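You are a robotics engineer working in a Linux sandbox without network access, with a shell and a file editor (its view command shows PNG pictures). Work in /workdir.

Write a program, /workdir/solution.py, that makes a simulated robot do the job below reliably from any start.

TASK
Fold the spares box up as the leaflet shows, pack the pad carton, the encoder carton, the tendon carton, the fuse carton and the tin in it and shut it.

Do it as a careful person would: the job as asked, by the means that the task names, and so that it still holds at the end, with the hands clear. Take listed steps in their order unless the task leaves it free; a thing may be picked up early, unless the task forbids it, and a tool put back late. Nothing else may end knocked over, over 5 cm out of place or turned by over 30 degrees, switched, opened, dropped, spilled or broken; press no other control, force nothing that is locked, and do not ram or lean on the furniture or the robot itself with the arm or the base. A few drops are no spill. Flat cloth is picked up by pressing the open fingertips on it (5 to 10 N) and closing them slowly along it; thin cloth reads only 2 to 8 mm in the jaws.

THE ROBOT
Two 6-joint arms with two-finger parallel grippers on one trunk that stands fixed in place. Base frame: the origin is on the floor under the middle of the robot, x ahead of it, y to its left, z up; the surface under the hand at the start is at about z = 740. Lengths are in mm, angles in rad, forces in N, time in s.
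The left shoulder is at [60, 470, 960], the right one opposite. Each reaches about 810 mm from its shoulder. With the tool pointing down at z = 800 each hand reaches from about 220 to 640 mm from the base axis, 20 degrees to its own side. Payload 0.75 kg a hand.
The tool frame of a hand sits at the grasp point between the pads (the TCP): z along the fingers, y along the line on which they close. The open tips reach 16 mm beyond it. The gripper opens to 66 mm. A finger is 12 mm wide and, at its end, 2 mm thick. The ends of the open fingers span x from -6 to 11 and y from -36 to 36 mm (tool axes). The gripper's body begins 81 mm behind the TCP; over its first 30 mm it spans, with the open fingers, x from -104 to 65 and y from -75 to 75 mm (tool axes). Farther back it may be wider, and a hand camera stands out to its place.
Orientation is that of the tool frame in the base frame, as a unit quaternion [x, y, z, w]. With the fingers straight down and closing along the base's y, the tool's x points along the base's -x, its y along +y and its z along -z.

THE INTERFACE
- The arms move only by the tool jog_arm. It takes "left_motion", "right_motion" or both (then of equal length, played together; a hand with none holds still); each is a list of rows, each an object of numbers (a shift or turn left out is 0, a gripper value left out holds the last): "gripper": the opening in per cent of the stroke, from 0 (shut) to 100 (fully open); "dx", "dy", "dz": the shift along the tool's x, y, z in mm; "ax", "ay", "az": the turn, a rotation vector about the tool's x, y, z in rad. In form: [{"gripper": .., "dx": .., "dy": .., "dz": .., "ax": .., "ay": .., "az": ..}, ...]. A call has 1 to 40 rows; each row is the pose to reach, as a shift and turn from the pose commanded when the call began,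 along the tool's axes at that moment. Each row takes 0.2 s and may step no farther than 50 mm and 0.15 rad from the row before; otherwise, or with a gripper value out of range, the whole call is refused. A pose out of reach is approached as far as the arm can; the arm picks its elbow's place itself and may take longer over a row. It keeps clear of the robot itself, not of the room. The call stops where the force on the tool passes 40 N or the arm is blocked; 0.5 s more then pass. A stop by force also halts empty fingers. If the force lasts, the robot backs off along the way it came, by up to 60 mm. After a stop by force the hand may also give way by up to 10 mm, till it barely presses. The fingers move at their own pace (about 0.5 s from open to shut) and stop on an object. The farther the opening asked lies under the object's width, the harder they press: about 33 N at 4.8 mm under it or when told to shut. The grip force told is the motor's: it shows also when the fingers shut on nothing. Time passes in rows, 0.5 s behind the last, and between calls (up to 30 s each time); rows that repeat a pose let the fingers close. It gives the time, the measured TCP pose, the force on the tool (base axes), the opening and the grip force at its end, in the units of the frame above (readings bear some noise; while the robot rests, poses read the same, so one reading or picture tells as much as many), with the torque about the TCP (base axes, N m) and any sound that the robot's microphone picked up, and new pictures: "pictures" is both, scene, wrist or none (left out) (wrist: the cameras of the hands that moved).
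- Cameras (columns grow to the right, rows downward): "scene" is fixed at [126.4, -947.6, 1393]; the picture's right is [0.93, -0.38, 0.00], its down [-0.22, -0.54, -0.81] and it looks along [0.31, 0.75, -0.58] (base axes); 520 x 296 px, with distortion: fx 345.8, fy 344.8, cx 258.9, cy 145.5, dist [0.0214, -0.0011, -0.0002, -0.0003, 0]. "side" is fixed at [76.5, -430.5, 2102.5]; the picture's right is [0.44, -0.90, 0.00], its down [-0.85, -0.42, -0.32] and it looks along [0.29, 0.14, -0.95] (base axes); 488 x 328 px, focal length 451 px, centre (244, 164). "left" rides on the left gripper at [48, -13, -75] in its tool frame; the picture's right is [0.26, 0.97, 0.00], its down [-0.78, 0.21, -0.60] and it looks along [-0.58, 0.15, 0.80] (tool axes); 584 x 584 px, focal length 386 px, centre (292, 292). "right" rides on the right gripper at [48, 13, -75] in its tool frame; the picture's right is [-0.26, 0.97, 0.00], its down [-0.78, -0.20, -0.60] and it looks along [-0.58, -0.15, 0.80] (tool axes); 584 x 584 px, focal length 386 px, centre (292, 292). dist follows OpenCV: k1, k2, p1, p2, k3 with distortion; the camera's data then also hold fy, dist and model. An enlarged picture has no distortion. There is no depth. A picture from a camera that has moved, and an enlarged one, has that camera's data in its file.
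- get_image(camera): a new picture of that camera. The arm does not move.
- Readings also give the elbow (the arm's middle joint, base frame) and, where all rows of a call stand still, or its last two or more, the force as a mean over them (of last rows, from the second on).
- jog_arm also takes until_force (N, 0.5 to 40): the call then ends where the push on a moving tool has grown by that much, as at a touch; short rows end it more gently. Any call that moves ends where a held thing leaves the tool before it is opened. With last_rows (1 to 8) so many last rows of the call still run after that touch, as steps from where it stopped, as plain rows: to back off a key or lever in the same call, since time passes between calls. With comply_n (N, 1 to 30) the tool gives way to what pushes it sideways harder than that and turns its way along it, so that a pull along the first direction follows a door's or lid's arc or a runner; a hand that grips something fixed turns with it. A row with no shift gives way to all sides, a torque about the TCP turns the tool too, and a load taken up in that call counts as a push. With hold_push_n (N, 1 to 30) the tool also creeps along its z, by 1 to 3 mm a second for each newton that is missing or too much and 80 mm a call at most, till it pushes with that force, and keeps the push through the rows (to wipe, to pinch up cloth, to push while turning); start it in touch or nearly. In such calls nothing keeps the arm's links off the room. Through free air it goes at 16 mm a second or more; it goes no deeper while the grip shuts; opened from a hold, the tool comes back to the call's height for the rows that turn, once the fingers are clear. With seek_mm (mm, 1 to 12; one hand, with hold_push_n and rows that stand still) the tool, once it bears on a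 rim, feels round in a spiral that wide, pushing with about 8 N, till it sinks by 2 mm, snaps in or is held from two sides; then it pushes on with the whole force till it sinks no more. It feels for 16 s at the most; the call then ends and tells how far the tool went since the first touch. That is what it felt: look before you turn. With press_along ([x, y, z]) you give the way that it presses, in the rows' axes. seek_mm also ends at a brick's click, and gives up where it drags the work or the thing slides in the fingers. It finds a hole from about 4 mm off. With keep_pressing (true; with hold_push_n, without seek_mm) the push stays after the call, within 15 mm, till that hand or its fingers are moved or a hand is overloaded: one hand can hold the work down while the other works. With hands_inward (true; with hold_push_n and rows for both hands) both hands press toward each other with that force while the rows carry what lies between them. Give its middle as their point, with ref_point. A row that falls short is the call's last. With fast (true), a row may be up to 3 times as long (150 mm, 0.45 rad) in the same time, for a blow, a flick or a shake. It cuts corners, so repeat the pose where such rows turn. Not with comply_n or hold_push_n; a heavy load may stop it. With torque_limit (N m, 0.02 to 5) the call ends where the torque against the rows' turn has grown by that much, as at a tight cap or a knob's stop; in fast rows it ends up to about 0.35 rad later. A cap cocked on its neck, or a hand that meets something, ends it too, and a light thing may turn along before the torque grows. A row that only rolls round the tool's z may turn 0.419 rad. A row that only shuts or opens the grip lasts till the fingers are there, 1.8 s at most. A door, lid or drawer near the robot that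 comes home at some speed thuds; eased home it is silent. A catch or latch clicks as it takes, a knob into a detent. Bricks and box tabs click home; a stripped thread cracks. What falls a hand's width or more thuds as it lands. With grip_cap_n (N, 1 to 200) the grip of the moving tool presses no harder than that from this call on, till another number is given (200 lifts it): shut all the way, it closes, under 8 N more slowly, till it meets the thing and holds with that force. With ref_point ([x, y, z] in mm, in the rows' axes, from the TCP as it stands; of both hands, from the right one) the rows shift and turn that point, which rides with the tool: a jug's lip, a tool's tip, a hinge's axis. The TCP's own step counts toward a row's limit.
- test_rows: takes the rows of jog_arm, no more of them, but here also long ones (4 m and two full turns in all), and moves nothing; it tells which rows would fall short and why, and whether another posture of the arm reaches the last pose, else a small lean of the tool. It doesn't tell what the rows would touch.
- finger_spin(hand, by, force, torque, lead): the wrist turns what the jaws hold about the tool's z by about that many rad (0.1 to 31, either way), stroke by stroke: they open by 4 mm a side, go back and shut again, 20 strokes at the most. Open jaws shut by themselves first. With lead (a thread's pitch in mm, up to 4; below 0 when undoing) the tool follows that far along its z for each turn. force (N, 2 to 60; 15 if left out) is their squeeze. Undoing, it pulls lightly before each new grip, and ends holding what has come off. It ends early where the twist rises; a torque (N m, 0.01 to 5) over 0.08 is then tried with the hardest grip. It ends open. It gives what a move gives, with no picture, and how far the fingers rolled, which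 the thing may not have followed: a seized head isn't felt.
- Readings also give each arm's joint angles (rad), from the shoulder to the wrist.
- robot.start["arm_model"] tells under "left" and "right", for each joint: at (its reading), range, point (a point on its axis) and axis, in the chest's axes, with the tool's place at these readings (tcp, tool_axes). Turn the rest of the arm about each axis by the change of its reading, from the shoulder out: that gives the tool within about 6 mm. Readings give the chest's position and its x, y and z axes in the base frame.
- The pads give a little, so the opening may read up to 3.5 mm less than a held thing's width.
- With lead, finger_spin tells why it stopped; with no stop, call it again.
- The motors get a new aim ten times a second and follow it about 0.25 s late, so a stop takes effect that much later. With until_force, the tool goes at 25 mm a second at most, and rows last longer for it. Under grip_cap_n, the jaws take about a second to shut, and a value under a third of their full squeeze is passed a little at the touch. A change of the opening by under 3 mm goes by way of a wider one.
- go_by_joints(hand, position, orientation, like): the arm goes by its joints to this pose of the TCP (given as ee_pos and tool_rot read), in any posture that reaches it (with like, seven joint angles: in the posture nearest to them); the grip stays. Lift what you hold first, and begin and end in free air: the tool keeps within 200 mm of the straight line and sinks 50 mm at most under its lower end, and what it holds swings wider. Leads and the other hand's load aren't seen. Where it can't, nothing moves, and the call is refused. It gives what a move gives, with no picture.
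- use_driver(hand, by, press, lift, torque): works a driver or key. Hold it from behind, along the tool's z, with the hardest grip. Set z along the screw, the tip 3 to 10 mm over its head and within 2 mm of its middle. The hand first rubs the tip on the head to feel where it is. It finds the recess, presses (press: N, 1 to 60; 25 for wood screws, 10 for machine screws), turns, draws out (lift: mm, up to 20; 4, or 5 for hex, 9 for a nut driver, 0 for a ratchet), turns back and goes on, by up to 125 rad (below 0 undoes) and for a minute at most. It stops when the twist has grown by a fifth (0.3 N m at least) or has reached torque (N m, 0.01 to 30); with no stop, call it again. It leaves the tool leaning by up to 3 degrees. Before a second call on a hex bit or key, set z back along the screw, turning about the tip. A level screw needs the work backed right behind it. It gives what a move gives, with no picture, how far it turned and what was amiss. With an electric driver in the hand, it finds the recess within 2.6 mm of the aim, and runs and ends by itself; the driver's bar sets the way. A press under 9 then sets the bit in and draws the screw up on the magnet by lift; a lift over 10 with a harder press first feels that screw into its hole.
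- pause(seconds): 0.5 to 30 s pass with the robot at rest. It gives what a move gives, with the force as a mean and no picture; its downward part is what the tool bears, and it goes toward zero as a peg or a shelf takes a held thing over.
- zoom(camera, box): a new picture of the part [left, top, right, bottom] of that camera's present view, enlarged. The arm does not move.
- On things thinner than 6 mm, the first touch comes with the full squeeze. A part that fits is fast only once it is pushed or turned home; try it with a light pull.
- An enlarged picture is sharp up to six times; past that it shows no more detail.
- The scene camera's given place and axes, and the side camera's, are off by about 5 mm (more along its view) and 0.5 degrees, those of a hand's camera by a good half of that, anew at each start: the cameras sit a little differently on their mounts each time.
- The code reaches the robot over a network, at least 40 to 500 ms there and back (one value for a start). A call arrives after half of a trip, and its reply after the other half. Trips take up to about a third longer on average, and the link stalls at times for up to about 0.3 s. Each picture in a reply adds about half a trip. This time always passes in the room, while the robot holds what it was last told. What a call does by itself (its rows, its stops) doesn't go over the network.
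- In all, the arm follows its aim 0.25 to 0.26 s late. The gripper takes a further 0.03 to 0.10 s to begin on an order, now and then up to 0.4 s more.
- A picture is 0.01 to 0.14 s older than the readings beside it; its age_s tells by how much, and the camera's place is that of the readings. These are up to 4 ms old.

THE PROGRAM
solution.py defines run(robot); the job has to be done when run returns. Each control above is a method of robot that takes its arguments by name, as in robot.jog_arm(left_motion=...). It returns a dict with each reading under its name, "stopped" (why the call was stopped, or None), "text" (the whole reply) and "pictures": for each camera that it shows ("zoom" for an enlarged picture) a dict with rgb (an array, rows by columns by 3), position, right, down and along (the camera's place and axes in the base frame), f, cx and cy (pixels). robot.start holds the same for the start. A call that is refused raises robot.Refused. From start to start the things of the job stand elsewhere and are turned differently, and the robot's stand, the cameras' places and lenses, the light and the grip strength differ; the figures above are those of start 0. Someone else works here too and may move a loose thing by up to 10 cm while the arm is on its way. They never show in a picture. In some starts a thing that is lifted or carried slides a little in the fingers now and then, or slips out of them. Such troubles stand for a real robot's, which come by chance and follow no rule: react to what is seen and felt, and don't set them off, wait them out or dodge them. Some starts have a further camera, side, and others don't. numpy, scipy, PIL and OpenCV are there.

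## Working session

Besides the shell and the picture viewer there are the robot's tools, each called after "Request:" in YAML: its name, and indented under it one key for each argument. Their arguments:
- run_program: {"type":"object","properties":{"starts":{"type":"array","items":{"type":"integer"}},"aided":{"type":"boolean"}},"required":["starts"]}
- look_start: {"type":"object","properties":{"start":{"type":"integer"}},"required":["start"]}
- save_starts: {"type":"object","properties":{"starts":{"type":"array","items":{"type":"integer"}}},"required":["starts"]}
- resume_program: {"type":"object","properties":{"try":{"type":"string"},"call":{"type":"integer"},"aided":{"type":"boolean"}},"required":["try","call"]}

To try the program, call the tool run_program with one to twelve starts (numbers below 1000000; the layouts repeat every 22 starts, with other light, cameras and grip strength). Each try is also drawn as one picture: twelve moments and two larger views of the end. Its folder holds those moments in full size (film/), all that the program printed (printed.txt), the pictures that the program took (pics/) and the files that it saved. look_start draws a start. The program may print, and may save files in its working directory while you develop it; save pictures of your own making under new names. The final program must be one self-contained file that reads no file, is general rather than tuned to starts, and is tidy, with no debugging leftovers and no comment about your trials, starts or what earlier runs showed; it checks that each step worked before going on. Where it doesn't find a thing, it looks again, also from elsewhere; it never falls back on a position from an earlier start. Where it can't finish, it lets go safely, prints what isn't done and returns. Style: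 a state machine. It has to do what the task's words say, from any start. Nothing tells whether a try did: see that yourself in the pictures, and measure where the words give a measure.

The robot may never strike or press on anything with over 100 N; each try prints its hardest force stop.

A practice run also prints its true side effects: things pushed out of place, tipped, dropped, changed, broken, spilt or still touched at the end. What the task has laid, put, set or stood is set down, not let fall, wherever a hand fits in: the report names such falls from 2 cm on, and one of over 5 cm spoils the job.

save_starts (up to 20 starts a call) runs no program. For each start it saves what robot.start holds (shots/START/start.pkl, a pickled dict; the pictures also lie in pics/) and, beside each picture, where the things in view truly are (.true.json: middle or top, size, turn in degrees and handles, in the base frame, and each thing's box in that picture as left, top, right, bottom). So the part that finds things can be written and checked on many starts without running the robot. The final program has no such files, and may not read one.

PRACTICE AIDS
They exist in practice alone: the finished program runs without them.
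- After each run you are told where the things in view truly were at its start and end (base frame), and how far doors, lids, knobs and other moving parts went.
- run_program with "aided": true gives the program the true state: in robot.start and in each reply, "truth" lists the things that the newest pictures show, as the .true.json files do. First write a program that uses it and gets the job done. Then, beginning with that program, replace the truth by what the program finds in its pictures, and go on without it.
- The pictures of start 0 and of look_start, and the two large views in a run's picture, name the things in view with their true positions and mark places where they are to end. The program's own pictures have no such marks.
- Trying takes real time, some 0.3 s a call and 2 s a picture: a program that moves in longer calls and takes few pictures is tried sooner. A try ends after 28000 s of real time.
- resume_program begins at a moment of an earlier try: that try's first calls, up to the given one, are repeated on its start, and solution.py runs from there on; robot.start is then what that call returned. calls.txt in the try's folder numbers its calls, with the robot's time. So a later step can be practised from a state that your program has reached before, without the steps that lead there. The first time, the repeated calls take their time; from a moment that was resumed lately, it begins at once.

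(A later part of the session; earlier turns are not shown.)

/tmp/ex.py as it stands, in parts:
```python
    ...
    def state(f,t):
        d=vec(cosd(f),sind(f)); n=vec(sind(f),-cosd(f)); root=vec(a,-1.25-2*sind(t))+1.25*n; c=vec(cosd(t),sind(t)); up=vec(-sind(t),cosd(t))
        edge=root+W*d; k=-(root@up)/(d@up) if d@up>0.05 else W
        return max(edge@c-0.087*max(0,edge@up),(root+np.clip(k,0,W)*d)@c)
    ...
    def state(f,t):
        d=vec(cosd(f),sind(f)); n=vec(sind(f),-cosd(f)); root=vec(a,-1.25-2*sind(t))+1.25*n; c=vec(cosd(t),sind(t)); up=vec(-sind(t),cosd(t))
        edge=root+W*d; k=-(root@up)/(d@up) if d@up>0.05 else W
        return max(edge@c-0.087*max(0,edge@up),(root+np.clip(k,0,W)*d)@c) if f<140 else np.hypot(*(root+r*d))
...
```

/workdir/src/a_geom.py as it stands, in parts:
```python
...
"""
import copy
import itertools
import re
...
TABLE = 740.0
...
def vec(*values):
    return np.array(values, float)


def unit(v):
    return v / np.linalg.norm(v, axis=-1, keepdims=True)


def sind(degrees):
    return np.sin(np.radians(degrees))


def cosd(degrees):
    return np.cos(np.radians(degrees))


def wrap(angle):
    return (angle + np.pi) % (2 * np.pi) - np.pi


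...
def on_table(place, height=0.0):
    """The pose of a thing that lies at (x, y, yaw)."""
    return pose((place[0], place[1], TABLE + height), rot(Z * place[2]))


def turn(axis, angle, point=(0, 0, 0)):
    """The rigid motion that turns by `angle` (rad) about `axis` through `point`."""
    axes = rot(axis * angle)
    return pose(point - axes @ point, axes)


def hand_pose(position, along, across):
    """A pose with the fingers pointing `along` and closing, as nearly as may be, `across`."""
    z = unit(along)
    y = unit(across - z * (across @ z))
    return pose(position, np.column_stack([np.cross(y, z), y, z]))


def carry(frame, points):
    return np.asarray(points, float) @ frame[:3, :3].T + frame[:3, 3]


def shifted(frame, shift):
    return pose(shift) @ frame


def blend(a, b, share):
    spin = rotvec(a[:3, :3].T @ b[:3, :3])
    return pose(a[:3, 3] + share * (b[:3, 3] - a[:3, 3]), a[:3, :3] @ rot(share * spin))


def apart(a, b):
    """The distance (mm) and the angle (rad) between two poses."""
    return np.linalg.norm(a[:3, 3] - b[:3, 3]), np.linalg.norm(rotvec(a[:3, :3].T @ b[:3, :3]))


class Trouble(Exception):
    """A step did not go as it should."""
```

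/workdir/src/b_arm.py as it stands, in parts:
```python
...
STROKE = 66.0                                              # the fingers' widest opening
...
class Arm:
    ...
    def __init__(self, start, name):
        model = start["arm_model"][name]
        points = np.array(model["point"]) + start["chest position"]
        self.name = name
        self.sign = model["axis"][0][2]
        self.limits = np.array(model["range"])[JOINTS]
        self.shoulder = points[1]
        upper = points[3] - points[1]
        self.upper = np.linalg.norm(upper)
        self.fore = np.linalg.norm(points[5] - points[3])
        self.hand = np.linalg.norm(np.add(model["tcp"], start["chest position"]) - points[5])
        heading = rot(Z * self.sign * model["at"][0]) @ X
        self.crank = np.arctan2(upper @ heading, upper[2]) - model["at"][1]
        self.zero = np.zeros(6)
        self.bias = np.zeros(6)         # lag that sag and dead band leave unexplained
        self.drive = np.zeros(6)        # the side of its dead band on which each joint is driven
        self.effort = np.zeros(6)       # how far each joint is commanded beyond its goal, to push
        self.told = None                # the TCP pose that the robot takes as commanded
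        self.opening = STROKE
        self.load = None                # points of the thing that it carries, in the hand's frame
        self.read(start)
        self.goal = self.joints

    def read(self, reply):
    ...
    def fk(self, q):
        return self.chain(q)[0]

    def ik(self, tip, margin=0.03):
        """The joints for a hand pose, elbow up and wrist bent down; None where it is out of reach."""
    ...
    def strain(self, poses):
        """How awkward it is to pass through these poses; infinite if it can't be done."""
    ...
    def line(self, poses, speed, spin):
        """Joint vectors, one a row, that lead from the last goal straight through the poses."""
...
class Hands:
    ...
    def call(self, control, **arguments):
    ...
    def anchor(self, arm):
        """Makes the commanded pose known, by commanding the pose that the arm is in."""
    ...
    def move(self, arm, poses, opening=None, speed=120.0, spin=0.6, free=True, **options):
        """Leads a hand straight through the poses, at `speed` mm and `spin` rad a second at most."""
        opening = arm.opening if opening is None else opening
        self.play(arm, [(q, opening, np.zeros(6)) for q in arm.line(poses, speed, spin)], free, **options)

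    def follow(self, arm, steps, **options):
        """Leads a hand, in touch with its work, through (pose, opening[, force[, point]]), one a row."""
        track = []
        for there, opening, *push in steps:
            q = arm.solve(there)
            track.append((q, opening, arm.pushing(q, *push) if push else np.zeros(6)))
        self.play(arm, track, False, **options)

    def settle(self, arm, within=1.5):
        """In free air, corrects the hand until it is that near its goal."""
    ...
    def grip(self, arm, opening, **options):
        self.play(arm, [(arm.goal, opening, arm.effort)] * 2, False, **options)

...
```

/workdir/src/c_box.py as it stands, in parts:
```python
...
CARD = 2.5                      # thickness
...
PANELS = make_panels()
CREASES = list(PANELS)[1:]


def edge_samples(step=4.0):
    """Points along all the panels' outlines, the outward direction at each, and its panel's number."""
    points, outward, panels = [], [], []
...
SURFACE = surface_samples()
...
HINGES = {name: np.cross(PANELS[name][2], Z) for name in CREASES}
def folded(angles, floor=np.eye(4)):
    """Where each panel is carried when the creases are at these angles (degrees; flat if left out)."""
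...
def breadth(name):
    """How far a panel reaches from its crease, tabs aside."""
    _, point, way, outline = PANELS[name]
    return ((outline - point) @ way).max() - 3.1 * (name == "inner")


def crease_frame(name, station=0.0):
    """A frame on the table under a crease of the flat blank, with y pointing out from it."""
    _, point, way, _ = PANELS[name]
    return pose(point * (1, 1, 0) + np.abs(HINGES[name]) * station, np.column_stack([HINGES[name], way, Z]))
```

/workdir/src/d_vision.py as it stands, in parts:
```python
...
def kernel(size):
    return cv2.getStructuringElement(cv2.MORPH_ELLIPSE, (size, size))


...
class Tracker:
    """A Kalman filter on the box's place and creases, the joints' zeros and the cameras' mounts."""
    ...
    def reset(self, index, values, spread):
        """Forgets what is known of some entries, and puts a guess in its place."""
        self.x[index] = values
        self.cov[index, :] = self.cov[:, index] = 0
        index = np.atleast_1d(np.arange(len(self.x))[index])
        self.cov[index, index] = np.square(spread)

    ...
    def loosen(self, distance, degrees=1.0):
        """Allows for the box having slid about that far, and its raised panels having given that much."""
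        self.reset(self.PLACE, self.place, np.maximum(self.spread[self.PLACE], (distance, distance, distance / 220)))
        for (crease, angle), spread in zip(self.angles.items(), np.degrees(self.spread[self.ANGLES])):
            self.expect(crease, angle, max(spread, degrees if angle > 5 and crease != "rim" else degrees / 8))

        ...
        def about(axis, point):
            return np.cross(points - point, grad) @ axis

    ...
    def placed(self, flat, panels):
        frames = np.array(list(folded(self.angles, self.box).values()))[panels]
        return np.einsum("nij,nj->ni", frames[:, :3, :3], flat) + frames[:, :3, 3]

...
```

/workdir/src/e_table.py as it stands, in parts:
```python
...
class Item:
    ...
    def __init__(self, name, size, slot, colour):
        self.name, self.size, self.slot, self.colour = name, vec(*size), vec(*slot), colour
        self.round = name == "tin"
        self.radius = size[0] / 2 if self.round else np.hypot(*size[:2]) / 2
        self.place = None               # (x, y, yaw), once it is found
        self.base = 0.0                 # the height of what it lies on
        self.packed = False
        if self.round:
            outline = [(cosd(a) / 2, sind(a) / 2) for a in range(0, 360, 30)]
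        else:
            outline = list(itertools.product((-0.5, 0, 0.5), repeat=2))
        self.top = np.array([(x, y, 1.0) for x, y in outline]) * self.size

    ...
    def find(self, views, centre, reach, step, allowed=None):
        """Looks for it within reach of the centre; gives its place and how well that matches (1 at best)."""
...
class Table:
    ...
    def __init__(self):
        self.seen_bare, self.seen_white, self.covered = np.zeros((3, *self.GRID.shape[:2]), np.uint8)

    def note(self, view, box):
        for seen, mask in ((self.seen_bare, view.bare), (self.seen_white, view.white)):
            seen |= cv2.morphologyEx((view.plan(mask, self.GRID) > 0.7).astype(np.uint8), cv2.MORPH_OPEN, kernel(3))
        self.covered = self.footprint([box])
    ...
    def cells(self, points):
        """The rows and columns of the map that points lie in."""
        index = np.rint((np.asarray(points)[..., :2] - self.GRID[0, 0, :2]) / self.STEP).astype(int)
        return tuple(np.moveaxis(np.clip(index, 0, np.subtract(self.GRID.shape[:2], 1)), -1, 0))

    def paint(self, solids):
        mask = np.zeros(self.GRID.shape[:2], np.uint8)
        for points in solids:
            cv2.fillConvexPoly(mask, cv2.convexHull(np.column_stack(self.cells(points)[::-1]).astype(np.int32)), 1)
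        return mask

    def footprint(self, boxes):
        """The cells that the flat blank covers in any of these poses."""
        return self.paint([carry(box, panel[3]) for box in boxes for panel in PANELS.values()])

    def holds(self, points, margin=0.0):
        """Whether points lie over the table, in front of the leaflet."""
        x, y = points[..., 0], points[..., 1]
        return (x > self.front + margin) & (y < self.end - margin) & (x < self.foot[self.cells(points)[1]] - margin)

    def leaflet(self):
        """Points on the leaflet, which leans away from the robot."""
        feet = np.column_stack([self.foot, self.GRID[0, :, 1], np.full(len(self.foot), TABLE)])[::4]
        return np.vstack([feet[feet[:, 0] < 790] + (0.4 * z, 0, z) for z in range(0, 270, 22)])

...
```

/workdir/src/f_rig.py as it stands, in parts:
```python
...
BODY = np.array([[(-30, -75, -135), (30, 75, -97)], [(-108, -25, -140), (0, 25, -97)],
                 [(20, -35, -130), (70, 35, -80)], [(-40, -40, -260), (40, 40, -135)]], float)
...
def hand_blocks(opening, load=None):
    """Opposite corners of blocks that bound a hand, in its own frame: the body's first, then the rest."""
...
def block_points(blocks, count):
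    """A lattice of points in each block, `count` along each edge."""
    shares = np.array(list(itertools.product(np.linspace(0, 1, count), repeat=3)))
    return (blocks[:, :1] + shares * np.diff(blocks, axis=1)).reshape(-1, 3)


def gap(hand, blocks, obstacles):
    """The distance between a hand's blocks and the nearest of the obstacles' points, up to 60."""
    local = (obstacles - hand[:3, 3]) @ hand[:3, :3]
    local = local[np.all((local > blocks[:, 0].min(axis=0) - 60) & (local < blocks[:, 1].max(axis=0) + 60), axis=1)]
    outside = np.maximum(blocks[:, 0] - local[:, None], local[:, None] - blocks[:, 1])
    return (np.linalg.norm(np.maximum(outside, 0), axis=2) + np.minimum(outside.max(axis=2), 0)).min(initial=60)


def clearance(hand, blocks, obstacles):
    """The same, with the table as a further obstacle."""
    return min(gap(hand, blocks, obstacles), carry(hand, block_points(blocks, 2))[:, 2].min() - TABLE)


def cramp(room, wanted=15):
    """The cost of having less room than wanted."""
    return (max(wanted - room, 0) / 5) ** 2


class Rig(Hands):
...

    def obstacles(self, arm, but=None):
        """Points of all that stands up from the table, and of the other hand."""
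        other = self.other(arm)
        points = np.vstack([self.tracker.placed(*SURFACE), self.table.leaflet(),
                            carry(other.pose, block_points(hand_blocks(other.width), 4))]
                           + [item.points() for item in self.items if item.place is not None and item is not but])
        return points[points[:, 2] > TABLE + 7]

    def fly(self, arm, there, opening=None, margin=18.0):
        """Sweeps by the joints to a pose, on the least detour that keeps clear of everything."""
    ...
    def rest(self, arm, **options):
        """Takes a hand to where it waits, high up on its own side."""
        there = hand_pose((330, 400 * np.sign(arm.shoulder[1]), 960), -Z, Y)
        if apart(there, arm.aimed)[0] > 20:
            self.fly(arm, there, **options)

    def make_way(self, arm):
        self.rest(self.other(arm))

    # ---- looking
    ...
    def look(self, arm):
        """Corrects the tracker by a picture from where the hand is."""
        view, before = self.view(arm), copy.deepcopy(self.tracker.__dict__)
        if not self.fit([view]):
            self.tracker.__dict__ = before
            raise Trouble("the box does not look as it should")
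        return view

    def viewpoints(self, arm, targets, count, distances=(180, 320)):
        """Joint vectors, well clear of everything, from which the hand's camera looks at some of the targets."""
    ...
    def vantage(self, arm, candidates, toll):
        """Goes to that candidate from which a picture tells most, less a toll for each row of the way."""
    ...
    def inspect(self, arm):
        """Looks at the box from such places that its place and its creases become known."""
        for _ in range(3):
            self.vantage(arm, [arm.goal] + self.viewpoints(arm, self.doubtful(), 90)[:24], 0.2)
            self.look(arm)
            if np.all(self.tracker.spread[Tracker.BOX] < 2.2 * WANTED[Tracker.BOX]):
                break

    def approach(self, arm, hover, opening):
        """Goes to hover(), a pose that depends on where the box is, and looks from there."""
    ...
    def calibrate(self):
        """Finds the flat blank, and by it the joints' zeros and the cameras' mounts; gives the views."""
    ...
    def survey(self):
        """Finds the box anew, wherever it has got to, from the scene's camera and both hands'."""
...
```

```bash
cd /workdir; cat > src/g_moves.py <<'E'
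# ---------------------------------------------------------------- working the card

ROLLS = (0.0, np.pi)
HINGE = vec(-85.5, 52.3)        # (y, z) of the lid's crease when the back wall stands


class Stance:
    """How a hand stands across a crease of the blank: where along it, and which way round.

    Places are (y, z) in the crease's frame: outward from the crease, and up from the table.
    """

    def __init__(self, tracker, crease, arm, station, roll):
        self.tracker, self.crease, self.arm, self.station, self.roll = tracker, crease, arm, station, roll

    @property
    def frame(self):
        return self.tracker.box @ crease_frame(self.crease, self.station)

    def point(self, y, z):
        return carry(self.frame, (0, y, z))

    def way(self, y, z):
        return self.frame[:3, :3] @ (0, y, z)

    def pose(self, y, z, lean=0.0, offset=0.0):
        """The hand leaning inward by `lean`, its middle `offset` outward of (y, z) along the jaws' line."""
        hand = hand_pose((0, y, z), vec(0, sind(lean), -cosd(lean)), Y)
        return self.frame @ shifted(hand, hand[:3, 1] * offset) @ turn(Z, self.roll)

    def holding(self, reach, **angles):
        """The hand shut on the panel, its tips `reach` from the crease, when the creases are at these angles."""
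        _, point, way, _ = PANELS[self.crease]
        hand = hand_pose(point + way * reach + np.abs(HINGES[self.crease]) * self.station, -way, -Z)
        return folded(angles, self.tracker.box)[self.crease] @ hand @ turn(Z, self.roll)


def on_panel(name, reach, below=0.0, **angles):
    """(y, z) in the box frame of a point on the outer face of a panel on the box's middle line."""
    _, point, way, _ = PANELS[name]
    return carry(folded(angles)[name], point + way * reach - Z * (CARD / 2 + below))[1:]


def direction(degrees):
    return vec(cosd(degrees), sind(degrees))


def slope(way):
    return np.degrees(np.arctan2(way[1], way[0]))


class Folding(Rig):
    """The moves that fold the blank. Each tells the tracker what it should have brought about."""

    def easiest(self, plans):
        """Of (choice, arm, poses, extra cost), the choice whose poses come most easily and with most room."""
        obstacles = {arm: self.obstacles(arm, planning=True) for arm in (self.left, self.right)}
        best, least = None, np.inf
        for choice, arm, poses, cost in plans:
            cost += arm.strain(poses)
            if cost < least:
                cost += cramp(min(gap(hand, BODY, obstacles[arm]) for hand in poses))
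                best, least = (choice, cost) if cost < least else (best, least)
        if best is None:
            raise OutOfReach("no hand can reach the work")
        return best

    def stances(self, crease, arms=None):
        """The ways to stand across a crease, each with the cost of being off its middle."""
        middle, spread = {"side": (0, 36), "wing": (-235, 20)}.get(crease[0], (0, 0))
        for arm in arms or (self.right, self.left):
            for off, roll in itertools.product(sorted({0, -spread, -spread / 2, spread / 2, spread}, key=abs), ROLLS):
                yield Stance(self.tracker, crease, arm, middle + off, roll), abs(off) / 18

    def stance(self, crease, plan, arms=None):
        """The stance in which the poses plan(stance) come most easily."""
        stance = self.easiest((each, each.arm, plan(each), cost) for each, cost in self.stances(crease, arms))
        self.make_way(stance.arm)
        return stance

    def expect(self, crease, top, spread=6.0):
        """A crease that is held at an angle for some seconds springs back to a good half of it."""
        self.tracker.expect(crease, max(self.angle(crease), 0.57 * top), spread)

    # ---- holding the blank down

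    def leaning(self, point, toward, lean, roll):
        """A hand at a point of the box frame, its body leaning `toward`, its jaws' line across that."""
        along = -Z * cosd(lean) - toward * sind(lean)
        return self.tracker.box @ hand_pose(vec(*point), along, np.cross(along, toward)) @ turn(Z, roll)

    def hold(self, arm, y, lean, force):
        """Pins the blank to the table with shut fingers, on its middle line."""
        def at(lift, roll):
            return self.leaning((0, y, CARD + 5 * sind(lean) + lift), Y * np.sign(y), lean, roll)

        roll = self.easiest((roll, arm, [at(85, roll), at(0, roll)], 0) for roll in ROLLS)
        self.make_way(arm)
        self.fly(arm, at(85, roll), 0)
        self.move(arm, [at(10, roll)], speed=90)
        self.settle(arm, 2.5)
        arm.busy = True
        self.follow(arm, [(at(lift, roll), 0, -Z * force * share)
                          for lift, share in ((6, 0), (3, 0), (1, 0), (0, 0.3), (0, 0.7), (0, 1))])

    def unhold(self, arm):
        if arm.busy:
            here = arm.pose
            self.follow(arm, [(shifted(here, Z * lift), arm.opening, -Z * force) for lift, force in ((0, 3), (1, 0), (4, 0))])
            self.lift(arm, 80)
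            arm.busy = False

    # ---- raising a panel

    def tip_up(self, crease, arms=None):
        """Pinches a nearly flat panel between a finger on its parent and one on the table, and tilts the hand."""
        width, angle, top = breadth(crease), max(self.angle(crease), 0), 44
        inset = 14 if width < 45 else 11
        span = min(STROKE, inset + width * cosd(angle) + 0.087 * width * sind(angle) + 4)
        force, cap, first = (15, 12, -3.2) if angle < 4 else (11, 10, 0)
        stance = self.stance(crease, lambda s: [s.pose(20, 78), s.pose(20, 2), s.pose(8, 20, top)], arms)
        arm = stance.arm

        def pinned(tilt, opening, lift=0.0, push=force, pull=0.0, told=None):
            hand = stance.pose(-inset, CARD + lift + 2 * max(0, sind(tilt)), tilt, opening / 2)
            return hand, opening if told is None else told, stance.way(-pull, -push), stance.point(-inset, CARD)

        self.approach(arm, lambda: pinned(0, span, 75)[0], span)
        self.tracker.expect(crease, max(angle + 3, 18), 9)
        self.move(arm, [pinned(first, span, 10)[0]])
        self.settle(arm)
        self.follow(arm, [pinned(first, span, lift, force * share)
                          for lift, share in ((6, 0), (3, 0), (1, 0), (0, 1 / 3), (0, 2 / 3))])
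        self.follow(arm, [pinned(first, span - less, told=span - 9) for less in (2, 4, 4)], grip_cap_n=cap)
        inset = arm.width / 2 - (np.linalg.inv(stance.frame) @ arm.pose)[1, 3]
        edges = (inset, 0) + width * direction(np.arange(150.0)).T
        height = max(0, width * sind(angle) - 2)
        spans = np.sqrt(np.maximum((edges ** 2).sum(axis=1) - height ** 2, 1))
        tilts = np.r_[first + np.cumsum([0.5, 0.5, 0.7, 1, 1.5, 2]), np.arange(first + 9, top, 3), [top] * 12]
        openings = np.interp(np.r_[0, tilts], slope(edges.T) - slope((spans, height)), spans)
        openings = openings[1:] - openings[0] + arm.width
        self.follow(arm, [pinned(tilt, opening, 0, force * np.interp(tilt, [5, 30], [1, 0.4]), 2, openings[-1] - 6)
                          for tilt, opening in zip(tilts, openings)])
        held, wide = arm.width, min(STROKE, arm.width + (8 if angle < 20 else 25))
        self.follow(arm, [pinned(top, held, 0, force / 3, told=held + 4), pinned(top, held, 1, force / 6, told=held + 4),
                          pinned(top, held + 4, 3, 0), pinned(top, wide, 8, 0), pinned(0.8 * top, wide, 20, 0)])
        self.move(arm, [pinned(top / 2, STROKE, 55)[0], pinned(0, STROKE, 75)[0]], STROKE, grip_cap_n=200)
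        self.tracker.loosen(5)
        return arm

    def clamp(self, stance):
        """Shuts the jaws on a partly raised panel, which stands up in them; gives the tips' reach from the crease."""
        arm, width = stance.arm, breadth(stance.crease)

        def beside(z):
            return stance.pose(max(width * cosd(self.angle(stance.crease)), 0) + 7, z, 0, -STROKE / 2)

        self.approach(arm, lambda: beside(80), STROKE)
        start = min(self.angle(stance.crease), 85)
        depth = min(width * sind(start) - 2, 30)
        self.tracker.expect(stance.crease, max(start, 45), 20)
        self.move(arm, [beside(width * sind(start) - depth + 12)])
        self.settle(arm, 2.5)
        self.move(arm, [beside(width * sind(start) - depth + 2)], speed=30)
        steps = []
        for angle in np.r_[start, start, np.arange(start + 2, 50, 4), [a for a in (55, 62, 70, 80) if a > start], 90, 90, 90]:
            opening = max((depth * cosd(angle) + CARD) / sind(angle) - 0.087 * depth * (angle < 80), CARD)
            hand = stance.pose(width * cosd(angle) + CARD / 2, width * sind(angle) - depth + CARD, 0, -opening / 2)
            steps.append((hand, opening if angle < 80 else 0))
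        self.follow(arm, steps, grip_cap_n=200)
        self.check_card(arm)
        return width - depth

    def check_card(self, arm):
        if arm.width > 5:
            self.grip(arm, 0)
        if not 0.7 < arm.width < 5.5:
            raise Trouble(f"the {arm.name} hand has not got the card")

    def let_go(self, arm, opening=55):
        self.grip(arm, opening)
        self.lift(arm, 62)
        self.tracker.loosen(8)

    def stand(self, crease, most):
        """Takes a partly raised panel in the jaws and folds it over, to `most` degrees if the arm can."""
        def arc(stance, angles, reach=breadth(crease) - 16):
            return [stance.pose(reach * cosd(a), CARD / 2 + reach * sind(a), a - 90) for a in angles]

        stance, top = self.easiest(((s, top), s.arm, [s.pose(25, 80), s.pose(25, 4)] + arc(s, (90, top)), cost + (most - top) / 4)
                                   for s, cost in self.stances(crease) for top in range(most, 99, -10))
        self.make_way(stance.arm)
        reach = self.clamp(stance)
        self.move(stance.arm, arc(stance, np.linspace(90, top, 8), reach), spin=0.35, free=False)
        self.call("pause", seconds=3)
        self.move(stance.arm, arc(stance, np.linspace(top, 85, 8), reach), spin=0.5, free=False)
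        self.let_go(stance.arm)
        self.tracker.expect(crease, 0.57 * top, 6)
        return stance.arm

    def overfold(self, crease, top):
        """Pins the parent with one finger and pushes the raised panel far over with the other."""
        width, start, reach, force = breadth(crease), self.angle(crease), 23, 6
        inset = min(width - 5, 60 - width * cosd(start))

        def tilt_for(angle):
            return slope((inset, -2) + reach * direction(angle) + CARD / 2 * direction(angle - 90))

        def opening_for(angle, tilt):
            along, jaws, up = direction(angle), direction(tilt), direction(tilt + 90)
            root = (inset, -CARD / 2 - 2 * sind(tilt)) + CARD / 2 * direction(angle - 90)
            edge = root + width * along
            touch = root + along * (np.clip(-(root @ up) / (along @ up), 0, width) if along @ up > 0.05 else width)
            return max(edge @ jaws - 0.087 * max(0, edge @ up), touch @ jaws)

        def pinned(tilt, opening, lift=0.0, push=force, bear=0.0):
            hand = stance.pose(-inset, CARD + lift + 2 * sind(tilt), tilt, opening / 2)
            return hand, opening, -Z * (push + bear), stance.point(opening * cosd(tilt) * bear / (force + bear) - inset, CARD)

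        first = max([0] + [tilt for tilt in np.arange(0, tilt_for(100)) if opening_for(start, tilt) < 60])
        angles = np.linspace(start, top, 14)
        tilts = [first + (tilt_for(angle) - first) * min(1, i / 9) for i, angle in enumerate(angles)]
        stance = self.stance(crease, lambda s: [s.pose(-inset, 82, first, 33)] + [s.pose(-inset, 3, t, 20) for t in tilts[::3]])
        arm = stance.arm
        self.approach(arm, lambda: pinned(first, STROKE, 80)[0], STROKE)
        self.expect(crease, top)
        self.move(arm, [pinned(first, STROKE, 55)[0], pinned(first, STROKE, 10)[0]], speed=70)
        self.settle(arm, 2.5)
        landing = [pinned(first, STROKE, lift, force * share) for lift, share in ((6, 0), (3, 0), (1, 0), (0, 0.5), (0, 1))]
        there = [pinned(tilt, opening_for(a, tilt), bear=max(0, -5 * cosd(a))) for a, tilt in zip(angles, tilts)]
        back = [pinned(tilt, opening_for(a, tilt) + 1) for a, tilt in zip(angles[::-2], tilts[::-2])]
        self.follow(arm, landing + [pinned(first, 62.5)] + there + there[-1:] * 15)
        self.follow(arm, back + landing[::-1])
        self.move(arm, [pinned(first, STROKE, 80)[0]])
        self.tracker.loosen(10)
        return arm

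    def slide(self, place):
        """Draws the blank toward a place, by one of its raised sides."""
        def drawn(hand, share):
            return blend(hand, on_table(place) @ np.linalg.inv(self.tracker.box) @ hand, share)

        stance, share = self.easiest(
            ((s, share), s.arm, [s.pose(20, 80)] + [drawn(s.pose(0, 22), k * share) for k in (0, 0.5, 1)], cost + 12 * (1 - share))
            for side in SIDES if self.angle(side) > 40 for s, cost in self.stances(side) for share in (1, 0.6, 0.3))
        arm, angle = stance.arm, self.angle(stance.crease)
        self.make_way(arm)
        self.clamp(stance)
        hand = arm.aimed
        box = drawn(hand, share) @ np.linalg.inv(hand) @ self.tracker.box
        self.tracker.loosen(apart(box, self.tracker.box)[0] / 2)
        self.move(arm, [drawn(hand, share)], speed=70, spin=0.25, free=False)
        self.settle(arm, 3)
        self.tracker.reset(Tracker.PLACE, (*box[:2, 3], np.arctan2(box[1, 0], box[0, 0])), (8, 8, 0.05))
        self.let_go(arm)
        self.tracker.expect(stance.crease, max(angle, 50), 4)
        return arm

    # ---- the ears and the front wall

    def fold_ear(self, arm, ear):
        """Takes an ear from above and turns it far in, round its upright crease."""
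        _, side, end = ear
        top, start = 150, max(self.angle(ear), 0)

        def at(angle, z, out, pitch, roll):
            hand = hand_pose(((81.4 + out) * side, 127.2 * end, z), vec(0, end * sind(pitch), -cosd(pitch)), X)
            hinge = turn(Z, np.radians(angle) * side * end, vec(81.4 * side, 83.2 * end, 0))
            return self.tracker.box @ hinge @ hand @ turn(Z, roll)

        way = self.easiest((way, arm, [at(start, 85, 0, *way)] + [at(a, 32, 0, *way) for a in np.linspace(start, top, 5)],
                            abs(way[0] - 5) / 8) for way in itertools.product((5, -5, 12, -12, 20, -20), ROLLS))
        splay = 42 * cosd(self.angle(("side", side))) * cosd(start)
        self.approach(arm, lambda: at(start, 85, splay, *way), 45)
        self.tracker.expect(ear, max(start, 45), 30)
        self.move(arm, [at(start, 32, splay, *way)], speed=70)
        self.follow(arm, [(at(start, 32, splay * share, *way), opening)
                          for share, opening in ((1, 30), (0.7, 15), (0.3, 0), (0, 0), (0, 0))])
        self.check_card(arm)
        self.move(arm, [at(a, 32.5, 0, *way) for a in np.linspace(start, top, 15)], speed=50, free=False)
        self.call("pause", seconds=3)
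        self.move(arm, [at(a, 32, 0, *way) for a in np.linspace(top, 90, 5)], speed=50, free=False)
        self.let_go(arm, 25)
        self.tracker.expect(ear, 0.565 * top, 5)
        self.tracker.expect(("side", side), self.angle(("side", side)), 2)

    def lift_front(self):
        """Takes the tipped-up inner wall in the jaws, creases it, and draws the front wall upright by it."""
        arm, width, lean = self.left, breadth("inner"), 25
        stance = self.stance("inner", lambda s: [s.pose(50, 78, -lean), s.pose(40, 2, -lean), s.holding(34, inner=80),
                                                 s.holding(34, front=45, inner=40), s.holding(34, front=86, inner=5)], [arm])

        def depth():
            return min(24, (width * sind(self.angle("inner")) + 0.25) / cosd(lean))

        def opening_for(angle):
            return deep * np.tan(np.radians(90 - lean - angle)) + CARD * sind(lean + angle)

        def under(angle, opening, out=0.0, lift=0.0):
            tip = (out, lift + CARD / 2) + width * direction(angle) - deep * direction(90 - lean) + CARD / 2 * direction(-lean)
            return stance.pose(*tip, -lean, -opening / 2)

        start, deep = min(self.angle("inner"), 60), depth()
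        self.approach(arm, lambda: under(start, 40, 14, 75), 50)
        start, deep = min(self.angle("inner"), 60), depth()
        wide, out = min(STROKE, opening_for(start) + 20), deep * sind(lean) + 6
        self.tracker.expect("inner", 33, 15)
        self.move(arm, [under(start, wide, out, 14)], wide)
        self.settle(arm, 2.5)
        self.move(arm, [under(start, wide, out, 3), under(start, wide, 2, 2)], speed=30)
        openings = np.linspace(wide, opening_for(start), 4)[1:]
        self.follow(arm, [(under(start, opening, 0, -0.5), opening) for opening in openings]
                    + [(under(start, openings[-1], 0, -0.5), 0)] * 2, grip_cap_n=10)
        self.follow(arm, [(under(a, opening_for(a)), 0) for a in np.r_[np.linspace(start, 90 - lean, 10)[1:], [90 - lean] * 3]],
                    grip_cap_n=200)
        self.check_card(arm)
        self.tracker.expect("front", 40, 12)
        self.move(arm, [stance.holding(width - deep, inner=a) for a in (72, 80)], spin=0.4, free=False)
        self.move(arm, [stance.holding(width - deep, front=86 * k, inner=80 - 75 * k)
                        for k in (0.05, 0.1, 0.2, 0.3, 0.45, 0.6, 0.8, 1)], speed=30, spin=0.3, free=False)
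        self.call("pause", seconds=2)
        self.grip(arm, 40)
        self.move(arm, [shifted(arm.aimed, stance.way(35, 35))])
        self.tracker.loosen(4)

    def roll_front(self):
        """Rolls the inner wall over and down between the left jaws; the right hand presses its tabs home."""
        arm, most = self.left, 46
        front, curl = self.angle("front"), self.angle("rim") + self.angle("inner")

        def straddle(stance, front, curl, push=0.0):
            rim = np.interp(front + curl, [225, 270], [8, 75])
            inner = on_panel("inner", 37, front=front, rim=rim, inner=curl - rim) - (86.6, 0)
            outer = vec(CARD / 2 + 21 * cosd(front) / sind(max(front, 10)), 22)
            lean = np.clip(-slope(outer - inner), 0, most)
            opening = (outer - inner) @ direction(-lean) if lean < most else (inner[1] - outer[1]) / sind(most)
            opening = min(STROKE, opening + np.interp(front + curl, [190, 228], [10, 0]))
            return stance.pose(*inner, -lean, opening / 2), opening, -Z * push

        def squeeze(stance, z, opening, pitch, told=None):
            hand = turn(stance.way(1, 0), np.radians(pitch), stance.point(0, z)) @ stance.pose(CARD / 2 - opening / 2, z)
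            return hand, opening if told is None else told, -Z * 2

        def outside(stance):
            hand = straddle(stance, front - 14, curl - 10)[0]
            return shifted(hand, Z * 25 - hand[:3, 2] * 30)

        stance = Stance(self.tracker, "front", arm, 0, 0)
        self.approach(arm, lambda: outside(stance), STROKE)
        front, curl = self.angle("front"), self.angle("rim") + self.angle("inner")
        for crease, angle, spread in (("front", 80, 15), ("rim", 40, 25), ("inner", 90, 25)):
            self.tracker.expect(crease, angle, spread)
        self.move(arm, [straddle(stance, front - 14, curl - 10)[0]], speed=70)
        self.follow(arm, [straddle(stance, a, curl) for a in np.linspace(front - 8, 80, 8)]
                    + [straddle(stance, 80, c, np.interp(c, [60, 100], [0, 3])) for c in np.arange(curl + 5, 131, 5)])
        self.unhold(self.right)
        self.follow(arm, [straddle(stance, a, c, 3) for a, c in zip(np.linspace(81, 86, 5), np.linspace(134, 150, 5))])
        self.follow(arm, [squeeze(stance, *step) for step in ((20, 29, 3), (17, 26, 6), (14, 24, 10), (12, 22, 14),
                                                              (11, 18, 17), (10, 14, 20))])
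        self.follow(arm, [squeeze(stance, 9, 10, 20, 6)] * 4, grip_cap_n=12)
        arm.busy = True
        self.press_rim()
        self.follow(arm, [squeeze(stance, 10, opening, 20)[:2] for opening in (16, 24, 32, 40, 40)], grip_cap_n=200)
        self.move(arm, [squeeze(stance, 80, 40, 0)[0]], speed=80)
        arm.busy = False
        self.tracker.loosen(8)

    def press_rim(self):
        arm, clicks = self.right, self.clicks

        def at(z, roll):
            return self.leaning((-58, 84, z), -X, 25, roll)

        roll = self.easiest((roll, arm, [at(100, roll), at(54, roll)], 0) for roll in (-np.pi / 2, np.pi / 2))
        self.fly(arm, shifted(at(107, roll), -20 * self.tracker.box[:3, 0]), 0)
        self.move(arm, [at(72, roll)], speed=60)
        self.settle(arm)
        self.follow(arm, [(at(z, roll), 0) for z in (65, 61, 59, 57)])
        for force in (5, 9, 13):
            if self.clicks < clicks + 2:
                self.follow(arm, [(at(54, roll), 0, -Z * force)] * 4)
        self.follow(arm, [(at(z, roll), 0) for z in (56, 60, 66)])
        self.move(arm, [shifted(at(110, roll), -25 * self.tracker.box[:3, 0])])
        self.rest(arm)
        if self.clicks >= clicks + 2:
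            for crease, angle in (("front", 89.5), ("rim", 78), ("inner", 102)):
                self.tracker.expect(crease, angle, 2)
            for name in SIDES:
                self.tracker.expect(name, 88.7, 1)
                self.tracker.expect(("ear", name[1], 1), 89.6, 1)

    # ---- the lid

    def elevation(self):
        """The angle at which the lid's far crease stands over the table, seen from the back wall's foot."""
        y, z = on_panel("lid", breadth("lid"), -CARD / 2, back=self.angle("back"), lid=self.angle("lid"))
        return slope((-86.7 - y, z - CARD / 2))

    def raise_back(self):
        """Creases the back wall by swinging the lid up on its flap; it sags again when let go."""
        left, right = self.left, self.right
        wall = self.stance("front", lambda s: [s.pose(-3.4, 90), s.pose(-3.4, 33)], [left])
        self.approach(left, lambda: wall.pose(-3.4, 90), 36)
        self.move(left, [wall.pose(-3.4, 35)])
        self.grip(left, 0)
        left.busy = True
        low, bend = self.elevation(), np.clip(self.angle("flap") + 5, 60, 75)
        up = [(back, bend - 0.3 * back) for back in np.linspace(low, 70, 8)]
        flap = self.stance("flap", lambda s: [s.holding(22, back=b, flap=f) for b, f in up[::3] + up[-1:]], [right])

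        def before(distance):
            return flap.holding(22 + distance, back=low, flap=bend)

        self.approach(right, lambda: before(55), 30)
        self.tracker.expect("back", 22, 10)
        self.move(right, [before(0)], speed=70)
        self.grip(right, 0)
        self.check_card(right)
        self.move(right, [flap.holding(22, back=b, flap=f) for b, f in up], speed=70, free=False)
        self.call("pause", seconds=2)
        self.move(right, [flap.holding(22, back=b, flap=f) for b, f in ((55, 52), (40, 58), (26, 60))], speed=70, free=False)
        self.grip(right, 50)
        self.move(right, [flap.holding(75, back=26, flap=60)])
        self.let_go(left, 36)
        left.busy = False
        self.tracker.expect("lid", 2, 3)
        self.tracker.expect("flap", 60, 4)

    def lift_lid(self):
        """Shovels the lid up and well over with the right hand, while the left keeps the box from sliding away."""
        left, right = self.left, self.right
        wall = self.stance("front", lambda s: [s.pose(25, 80, -40), s.pose(4, 40, -40)], [left])
        self.approach(left, lambda: wall.pose(25, 80, -40), 0)
        self.move(left, [wall.pose(15, 42, -40), wall.pose(4, 40, -40)], speed=50)
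        left.busy = True

        def upper_finger(stance, point, lean, opening=STROKE):
            return stance.pose(-86.7 - point[0], point[1], -lean, opening / 2), opening

        def under(stance, back, below=0.0):
            lean = np.interp(back, [15, 40], [42, 50])
            end = on_panel("lid", breadth("lid"), back=back)
            point = end + 20 * direction(lean - 90) - (11 + below) * direction(lean)
            return upper_finger(stance, point, lean, np.interp(back, [35, 70], [0, STROKE]))

        def behind(stance, lid, reach=55, below=0.0, back=90):
            return upper_finger(stance, on_panel("lid", reach, below, back=back, lid=lid), np.interp(lid, [30, 57], [50, 41]))[0]

        stance = self.stance("back", lambda s: [under(s, back)[0] for back in (self.elevation(), 55, 86)] + [behind(s, 57)], [right])
        self.approach(right, lambda: shifted(under(stance, self.elevation(), 12)[0], stance.way(35, 50)), 0)
        start = self.elevation()
        self.move(right, [under(stance, start, 12)[0]])
        self.tracker.expect("back", 50, 25)
        self.tracker.expect("lid", 20, 20)
        right.busy = True
        self.follow(right, [under(stance, back) for back in np.linspace(start, 86, 24)])
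        self.move(right, [behind(stance, 0, 120, 4, 88), behind(stance, 0, 53, 2)], speed=60, free=False)
        self.move(right, [behind(stance, lid) for lid in (8, 16, 24, 32, 40, 46, 52, 57)], speed=30, free=False)
        self.move(left, [wall.pose(45, 60, -40), wall.pose(55, 150, -40)])
        left.busy = False
        self.tracker.expect("back", 90, 1.5)
        self.tracker.expect("lid", 54, 5)
        self.tracker.loosen(6)

    def tuck_flap(self):
        """Pushes the flap toward the lid's hinge with shut fingers, and leads it down behind the front wall."""
        arm, lean, reach = self.left, -42, 19

        def touching(stance, lid, flap, off=0.0):
            y, z = on_panel("flap", reach, off + 1.5, back=90, lid=lid, flap=flap)
            return stance.pose(y - 86.6, z, lean)

        def pushing(lid, flap, force):
            point = on_panel("flap", reach, back=90, lid=lid, flap=flap)
            return touching(stance, lid, flap), 0, stance.way(*unit(HINGE - point)) * force

        def now():
            return self.angle("back") + self.angle("lid") - 90, self.angle("flap")

        stance = self.stance("front", lambda s: [touching(s, *now(), 35), touching(s, 62, 120), touching(s, 80, 120)], [arm])
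        self.approach(arm, lambda: touching(stance, *now(), 35), 0)
        lid, flap = now()
        self.tracker.expect("lid", 75, 12)
        self.tracker.expect("flap", 85, 15)
        self.move(arm, [touching(stance, lid, flap, 10)], speed=60)
        self.settle(arm)
        self.move(arm, [touching(stance, lid, flap), touching(stance, lid + 5, flap + 3)], speed=25, free=False)
        self.follow(arm, [pushing(lid + 6, a, np.interp(a, [flap, 110], [0.5, 3])) for a in np.linspace(flap + 6, 120, 14)])
        self.follow(arm, [pushing(a, 120, 3) for a in np.linspace(lid + 7, 80, 12)])
        self.move(arm, [shifted(arm.pose, stance.way(25, 6))], speed=25, free=False)
        self.move(arm, [stance.pose(35, 130, lean)])
        self.tracker.loosen(5)

    def press_lid(self):
        arm = self.left
        stance = self.stance("front", lambda s: [s.pose(-37, 115, -10), s.pose(-37, 53, -10)], [arm])
        self.fly(arm, stance.pose(-37, 115, -10), 0)
        self.move(arm, [stance.pose(-37, 58, -10)], speed=40, free=False)
        self.follow(arm, [(stance.pose(-37, 53.5, -10), 0, -Z * force) for force in (0, 1) + (2,) * 16])
        arm.busy = True
        self.tracker.expect("back", 88, 2)
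        self.tracker.expect("lid", 92, 4)
        self.tracker.expect("flap", 90, 1)
        if self.right.busy:
            self.move(self.right, [shifted(self.right.aimed, stance.way(-d, d)) for d in (40, 95)])
            self.right.busy = False
        self.unhold(arm)
        self.tracker.loosen(6)
E
cat > src/h_carry.py <<'E'
# ---------------------------------------------------------------- carrying the cartons and the tin

LEANS = (0, 10, -10, 20, -20, 28, -28, 36, -36, 43, -43, 49, -49)


class Grasp:
    """A hand on an item: turned by `spin` from across its width, and leaning round its jaws' line."""

    def __init__(self, arm, item, spin, lean):
        self.arm, self.item, self.spin = arm, item, np.radians(spin)
        self.width = item.size[0 if spin % 180 else 1]
        self.wide = min(STROKE, self.width + 22)
        self.hand = on_table((0, 0, self.spin), 11.5 - TABLE) @ hand_pose((0, 0, 0), -Z, Y) @ turn(Y, np.radians(lean)) @ pose(6 * Z)
        self.cost = abs(lean) / 15

    def at(self, place, height):
        return on_table(place, height) @ self.hand


class Carrying(Folding):
    """Finds the loose things, sets them aside, and lays them in the box."""

    def in_box(self, item):
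        """The item's outline in the box frame."""
        return carry(np.linalg.inv(self.tracker.box), item.points())

    def lay(self, item, place):
        item.place = place
        item.base = CARD * self.table.footprint([self.tracker.box])[self.table.cells(place)] * (np.abs(self.in_box(item)[:, 1]).max() < 200)

    def spot(self, item, views):
        """Looks for an item all over the table; tells whether the views show it."""
        def allowed(places):
            fresh = [np.linalg.norm(places - place[:2], axis=-1) > 30 for place in item.refuted]
            return np.all([self.table.holds(places, 5)] + fresh, axis=0)

        place, quality = item.find(views, (480, -40), 400, 4, allowed)
        if quality > 0.4:
            self.lay(item, place)
        return quality > 0.4

    def search(self, item):
        """Looks for an item from the scene's camera, then from more and more places of both hands."""
        item.place = None
        views = [self.view()]
        for arm in (self.left, self.right) * 3:
            self.make_way(arm)
            for centre in self.random.permutation([(330, 180), (560, 180), (450, -60)] if arm is self.left else [(500, -120), (450, -380)]):
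                for q in self.viewpoints(arm, [vec(*centre, TABLE)], 12, (330, 430))[:1]:
                    self.fly(arm, arm.fk(q), margin=40)
                    views.append(self.view(arm))
                    if self.spot(item, views[-1:]):
                        return
            if self.spot(item, views):
                return
        raise Trouble(f"the {item.name} is nowhere to be seen")

    def sight(self, arm, item):
        """Corrects an item's place by a picture from where the hand is; tells by how far it was off."""
        view, guess = self.view(arm), item.place
        place, _ = item.find([view], guess[:2], 110, 3)
        place, quality = item.find([view], place[:2], 8, 1.2)
        if quality < 0.5:
            item.refuted.append(guess)
            item.place = None
            raise Trouble(f"the {item.name} is not where it was")
        item.refuted = []
        place[2] = guess[2] + (0 if item.round else wrap(2 * (place[2] - guess[2])) / 2)
        self.lay(item, place)
        return np.abs((place - guess) * (1, 1, 60)).max()

    def grasps(self, item):
        """The ways in which an item can be picked up where it lies, with their costs, the easiest first."""
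        spins = range(0, 360, 15) if item.round else (0, 180) if item.size[0] > 56 else (0, 90, 180, 270)
        found = []
        for arm in (self.left, self.right):
            obstacles = self.obstacles(arm, item, planning=True)
            for spin, lean in itertools.product(spins, LEANS):
                grasp = Grasp(arm, item, spin, lean)
                poses = [grasp.at(item.place, item.base + height) for height in (0, 65)]
                cost = arm.strain(poses) + grasp.cost + 2 * (grasp.width > 52)
                if cost < 30:
                    room = min(gap(hand, hand_blocks(grasp.wide), obstacles) for hand in poses)
                    found += [(cost + cramp(room, 12), grasp)] * int(room > 1)
        return sorted(found, key=lambda entry: entry[0])

    def packing(self, item, box):
        """The easiest way (cost, grasp, place) to lay an item in its slot with the jaws across the box, if any."""
        plans, heading = [], np.arctan2(box[1, 0], box[0, 0])
        for cost, grasp in self.grasps(item):
            for jaws in (np.pi / 2, -np.pi / 2):
                yaw = jaws - grasp.spin
                if item.round or abs(np.sin(yaw - item.slot[2])) < 0.1:
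                    place = vec(*carry(box, (*item.slot[:2], 0))[:2], heading + yaw)
                    plans.append((cost + grasp.arm.strain([grasp.at(place, height) for height in (CARD, 70)]), grasp, place))
        return sorted((plan for plan in plans if plan[0] < 30), key=lambda plan: plan[0])[:12]

    def pack_plan(self, item):
        plans = []
        for cost, grasp, place in self.packing(item, self.tracker.box):
            obstacles = self.obstacles(grasp.arm, item, planning=True)
            room = min(gap(grasp.at(place, height), hand_blocks(grasp.width + 6), obstacles) for height in (CARD, 30))
            plans += [(cost + cramp(room, 8), grasp, place)] * int(room > -4)
        return min(plans, key=lambda plan: plan[0], default=None)

    def park_plan(self, item, zone):
        """The easiest way (cost, grasp, place) to set an item outside the zone, where it can be packed from."""
        table, here = self.table, item.place
        others = table.paint([each.points() for each in self.items if each is not item and each.place is not None])
        room = table.room(zone | cv2.dilate(others, kernel(7)))
        spots = table.GRID[::3, ::3][room[::3, ::3] >= item.size[1] / 2 + 5][:, :2]
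        grasps, plans = self.grasps(item), []
        for arm in (self.left, self.right):
            far = np.linalg.norm(spots - arm.shoulder[:2], axis=1)
            toll = (np.maximum(np.abs(far - 440) - 70, 0) / 45) ** 2 + np.linalg.norm(spots - here[:2], axis=1) / 250
            toll += np.maximum(item.radius + 12 - room[table.cells(spots)], 0) / 12
            chosen = []
            for i in np.argsort(toll):
                if len(chosen) < 8 and all(np.linalg.norm(spots[i] - spots[k]) > 35 for k in chosen):
                    chosen.append(i)
            for cost, grasp in [entry for entry in grasps if entry[1].arm is arm][:5]:
                for i, twist in itertools.product(chosen, np.radians(np.arange(-180, 180, 20))):
                    place = vec(*spots[i], here[2] + twist)
                    edge = room[table.cells(item.points(place))].min()
                    if edge >= 5:
                        total = cost + toll[i] + abs(twist) / 2 + arm.strain([grasp.at(place, 0)]) + cramp(edge)
                        plans += [(total, grasp, place)] * int(total < 60)
        best, station = None, on_table(self.station("lid"))
        for cost, grasp, place in sorted(plans, key=lambda plan: plan[0])[:40]:
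            if best is None or cost < best[0] - 2:
                obstacles = self.obstacles(grasp.arm, item, planning=True)
                cost += grasp.arm.strain([grasp.at(place, 45)]) / 10
                cost += cramp(min(gap(grasp.at(place, h), hand_blocks(grasp.wide), obstacles) for h in (0, 45)), 12)
                item.place = place
                onward = self.packing(item, station)
                item.place = here
                cost += onward[0][0] / 4 if onward else 8
                best = (cost, grasp, place) if cost < (best[0] if best else np.inf) else best
        return best

    def transfer(self, item, plan, into_box):
        """Picks an item up and sets it down, as plan() has it once the item has been seen from close by."""
        _, grasp, place = plan()
        arm = grasp.arm
        self.make_way(arm)
        self.fly(arm, grasp.at(item.place, item.base + 65), grasp.wide)
        if self.sight(arm, item) > 14:
            return
        self.move(arm, [grasp.at(item.place, item.base + 28)])
        self.settle(arm)
        self.move(arm, [grasp.at(item.place, item.base)], speed=60)
        self.grip(arm, 0, grip_cap_n=200)
        self.check_load(grasp)
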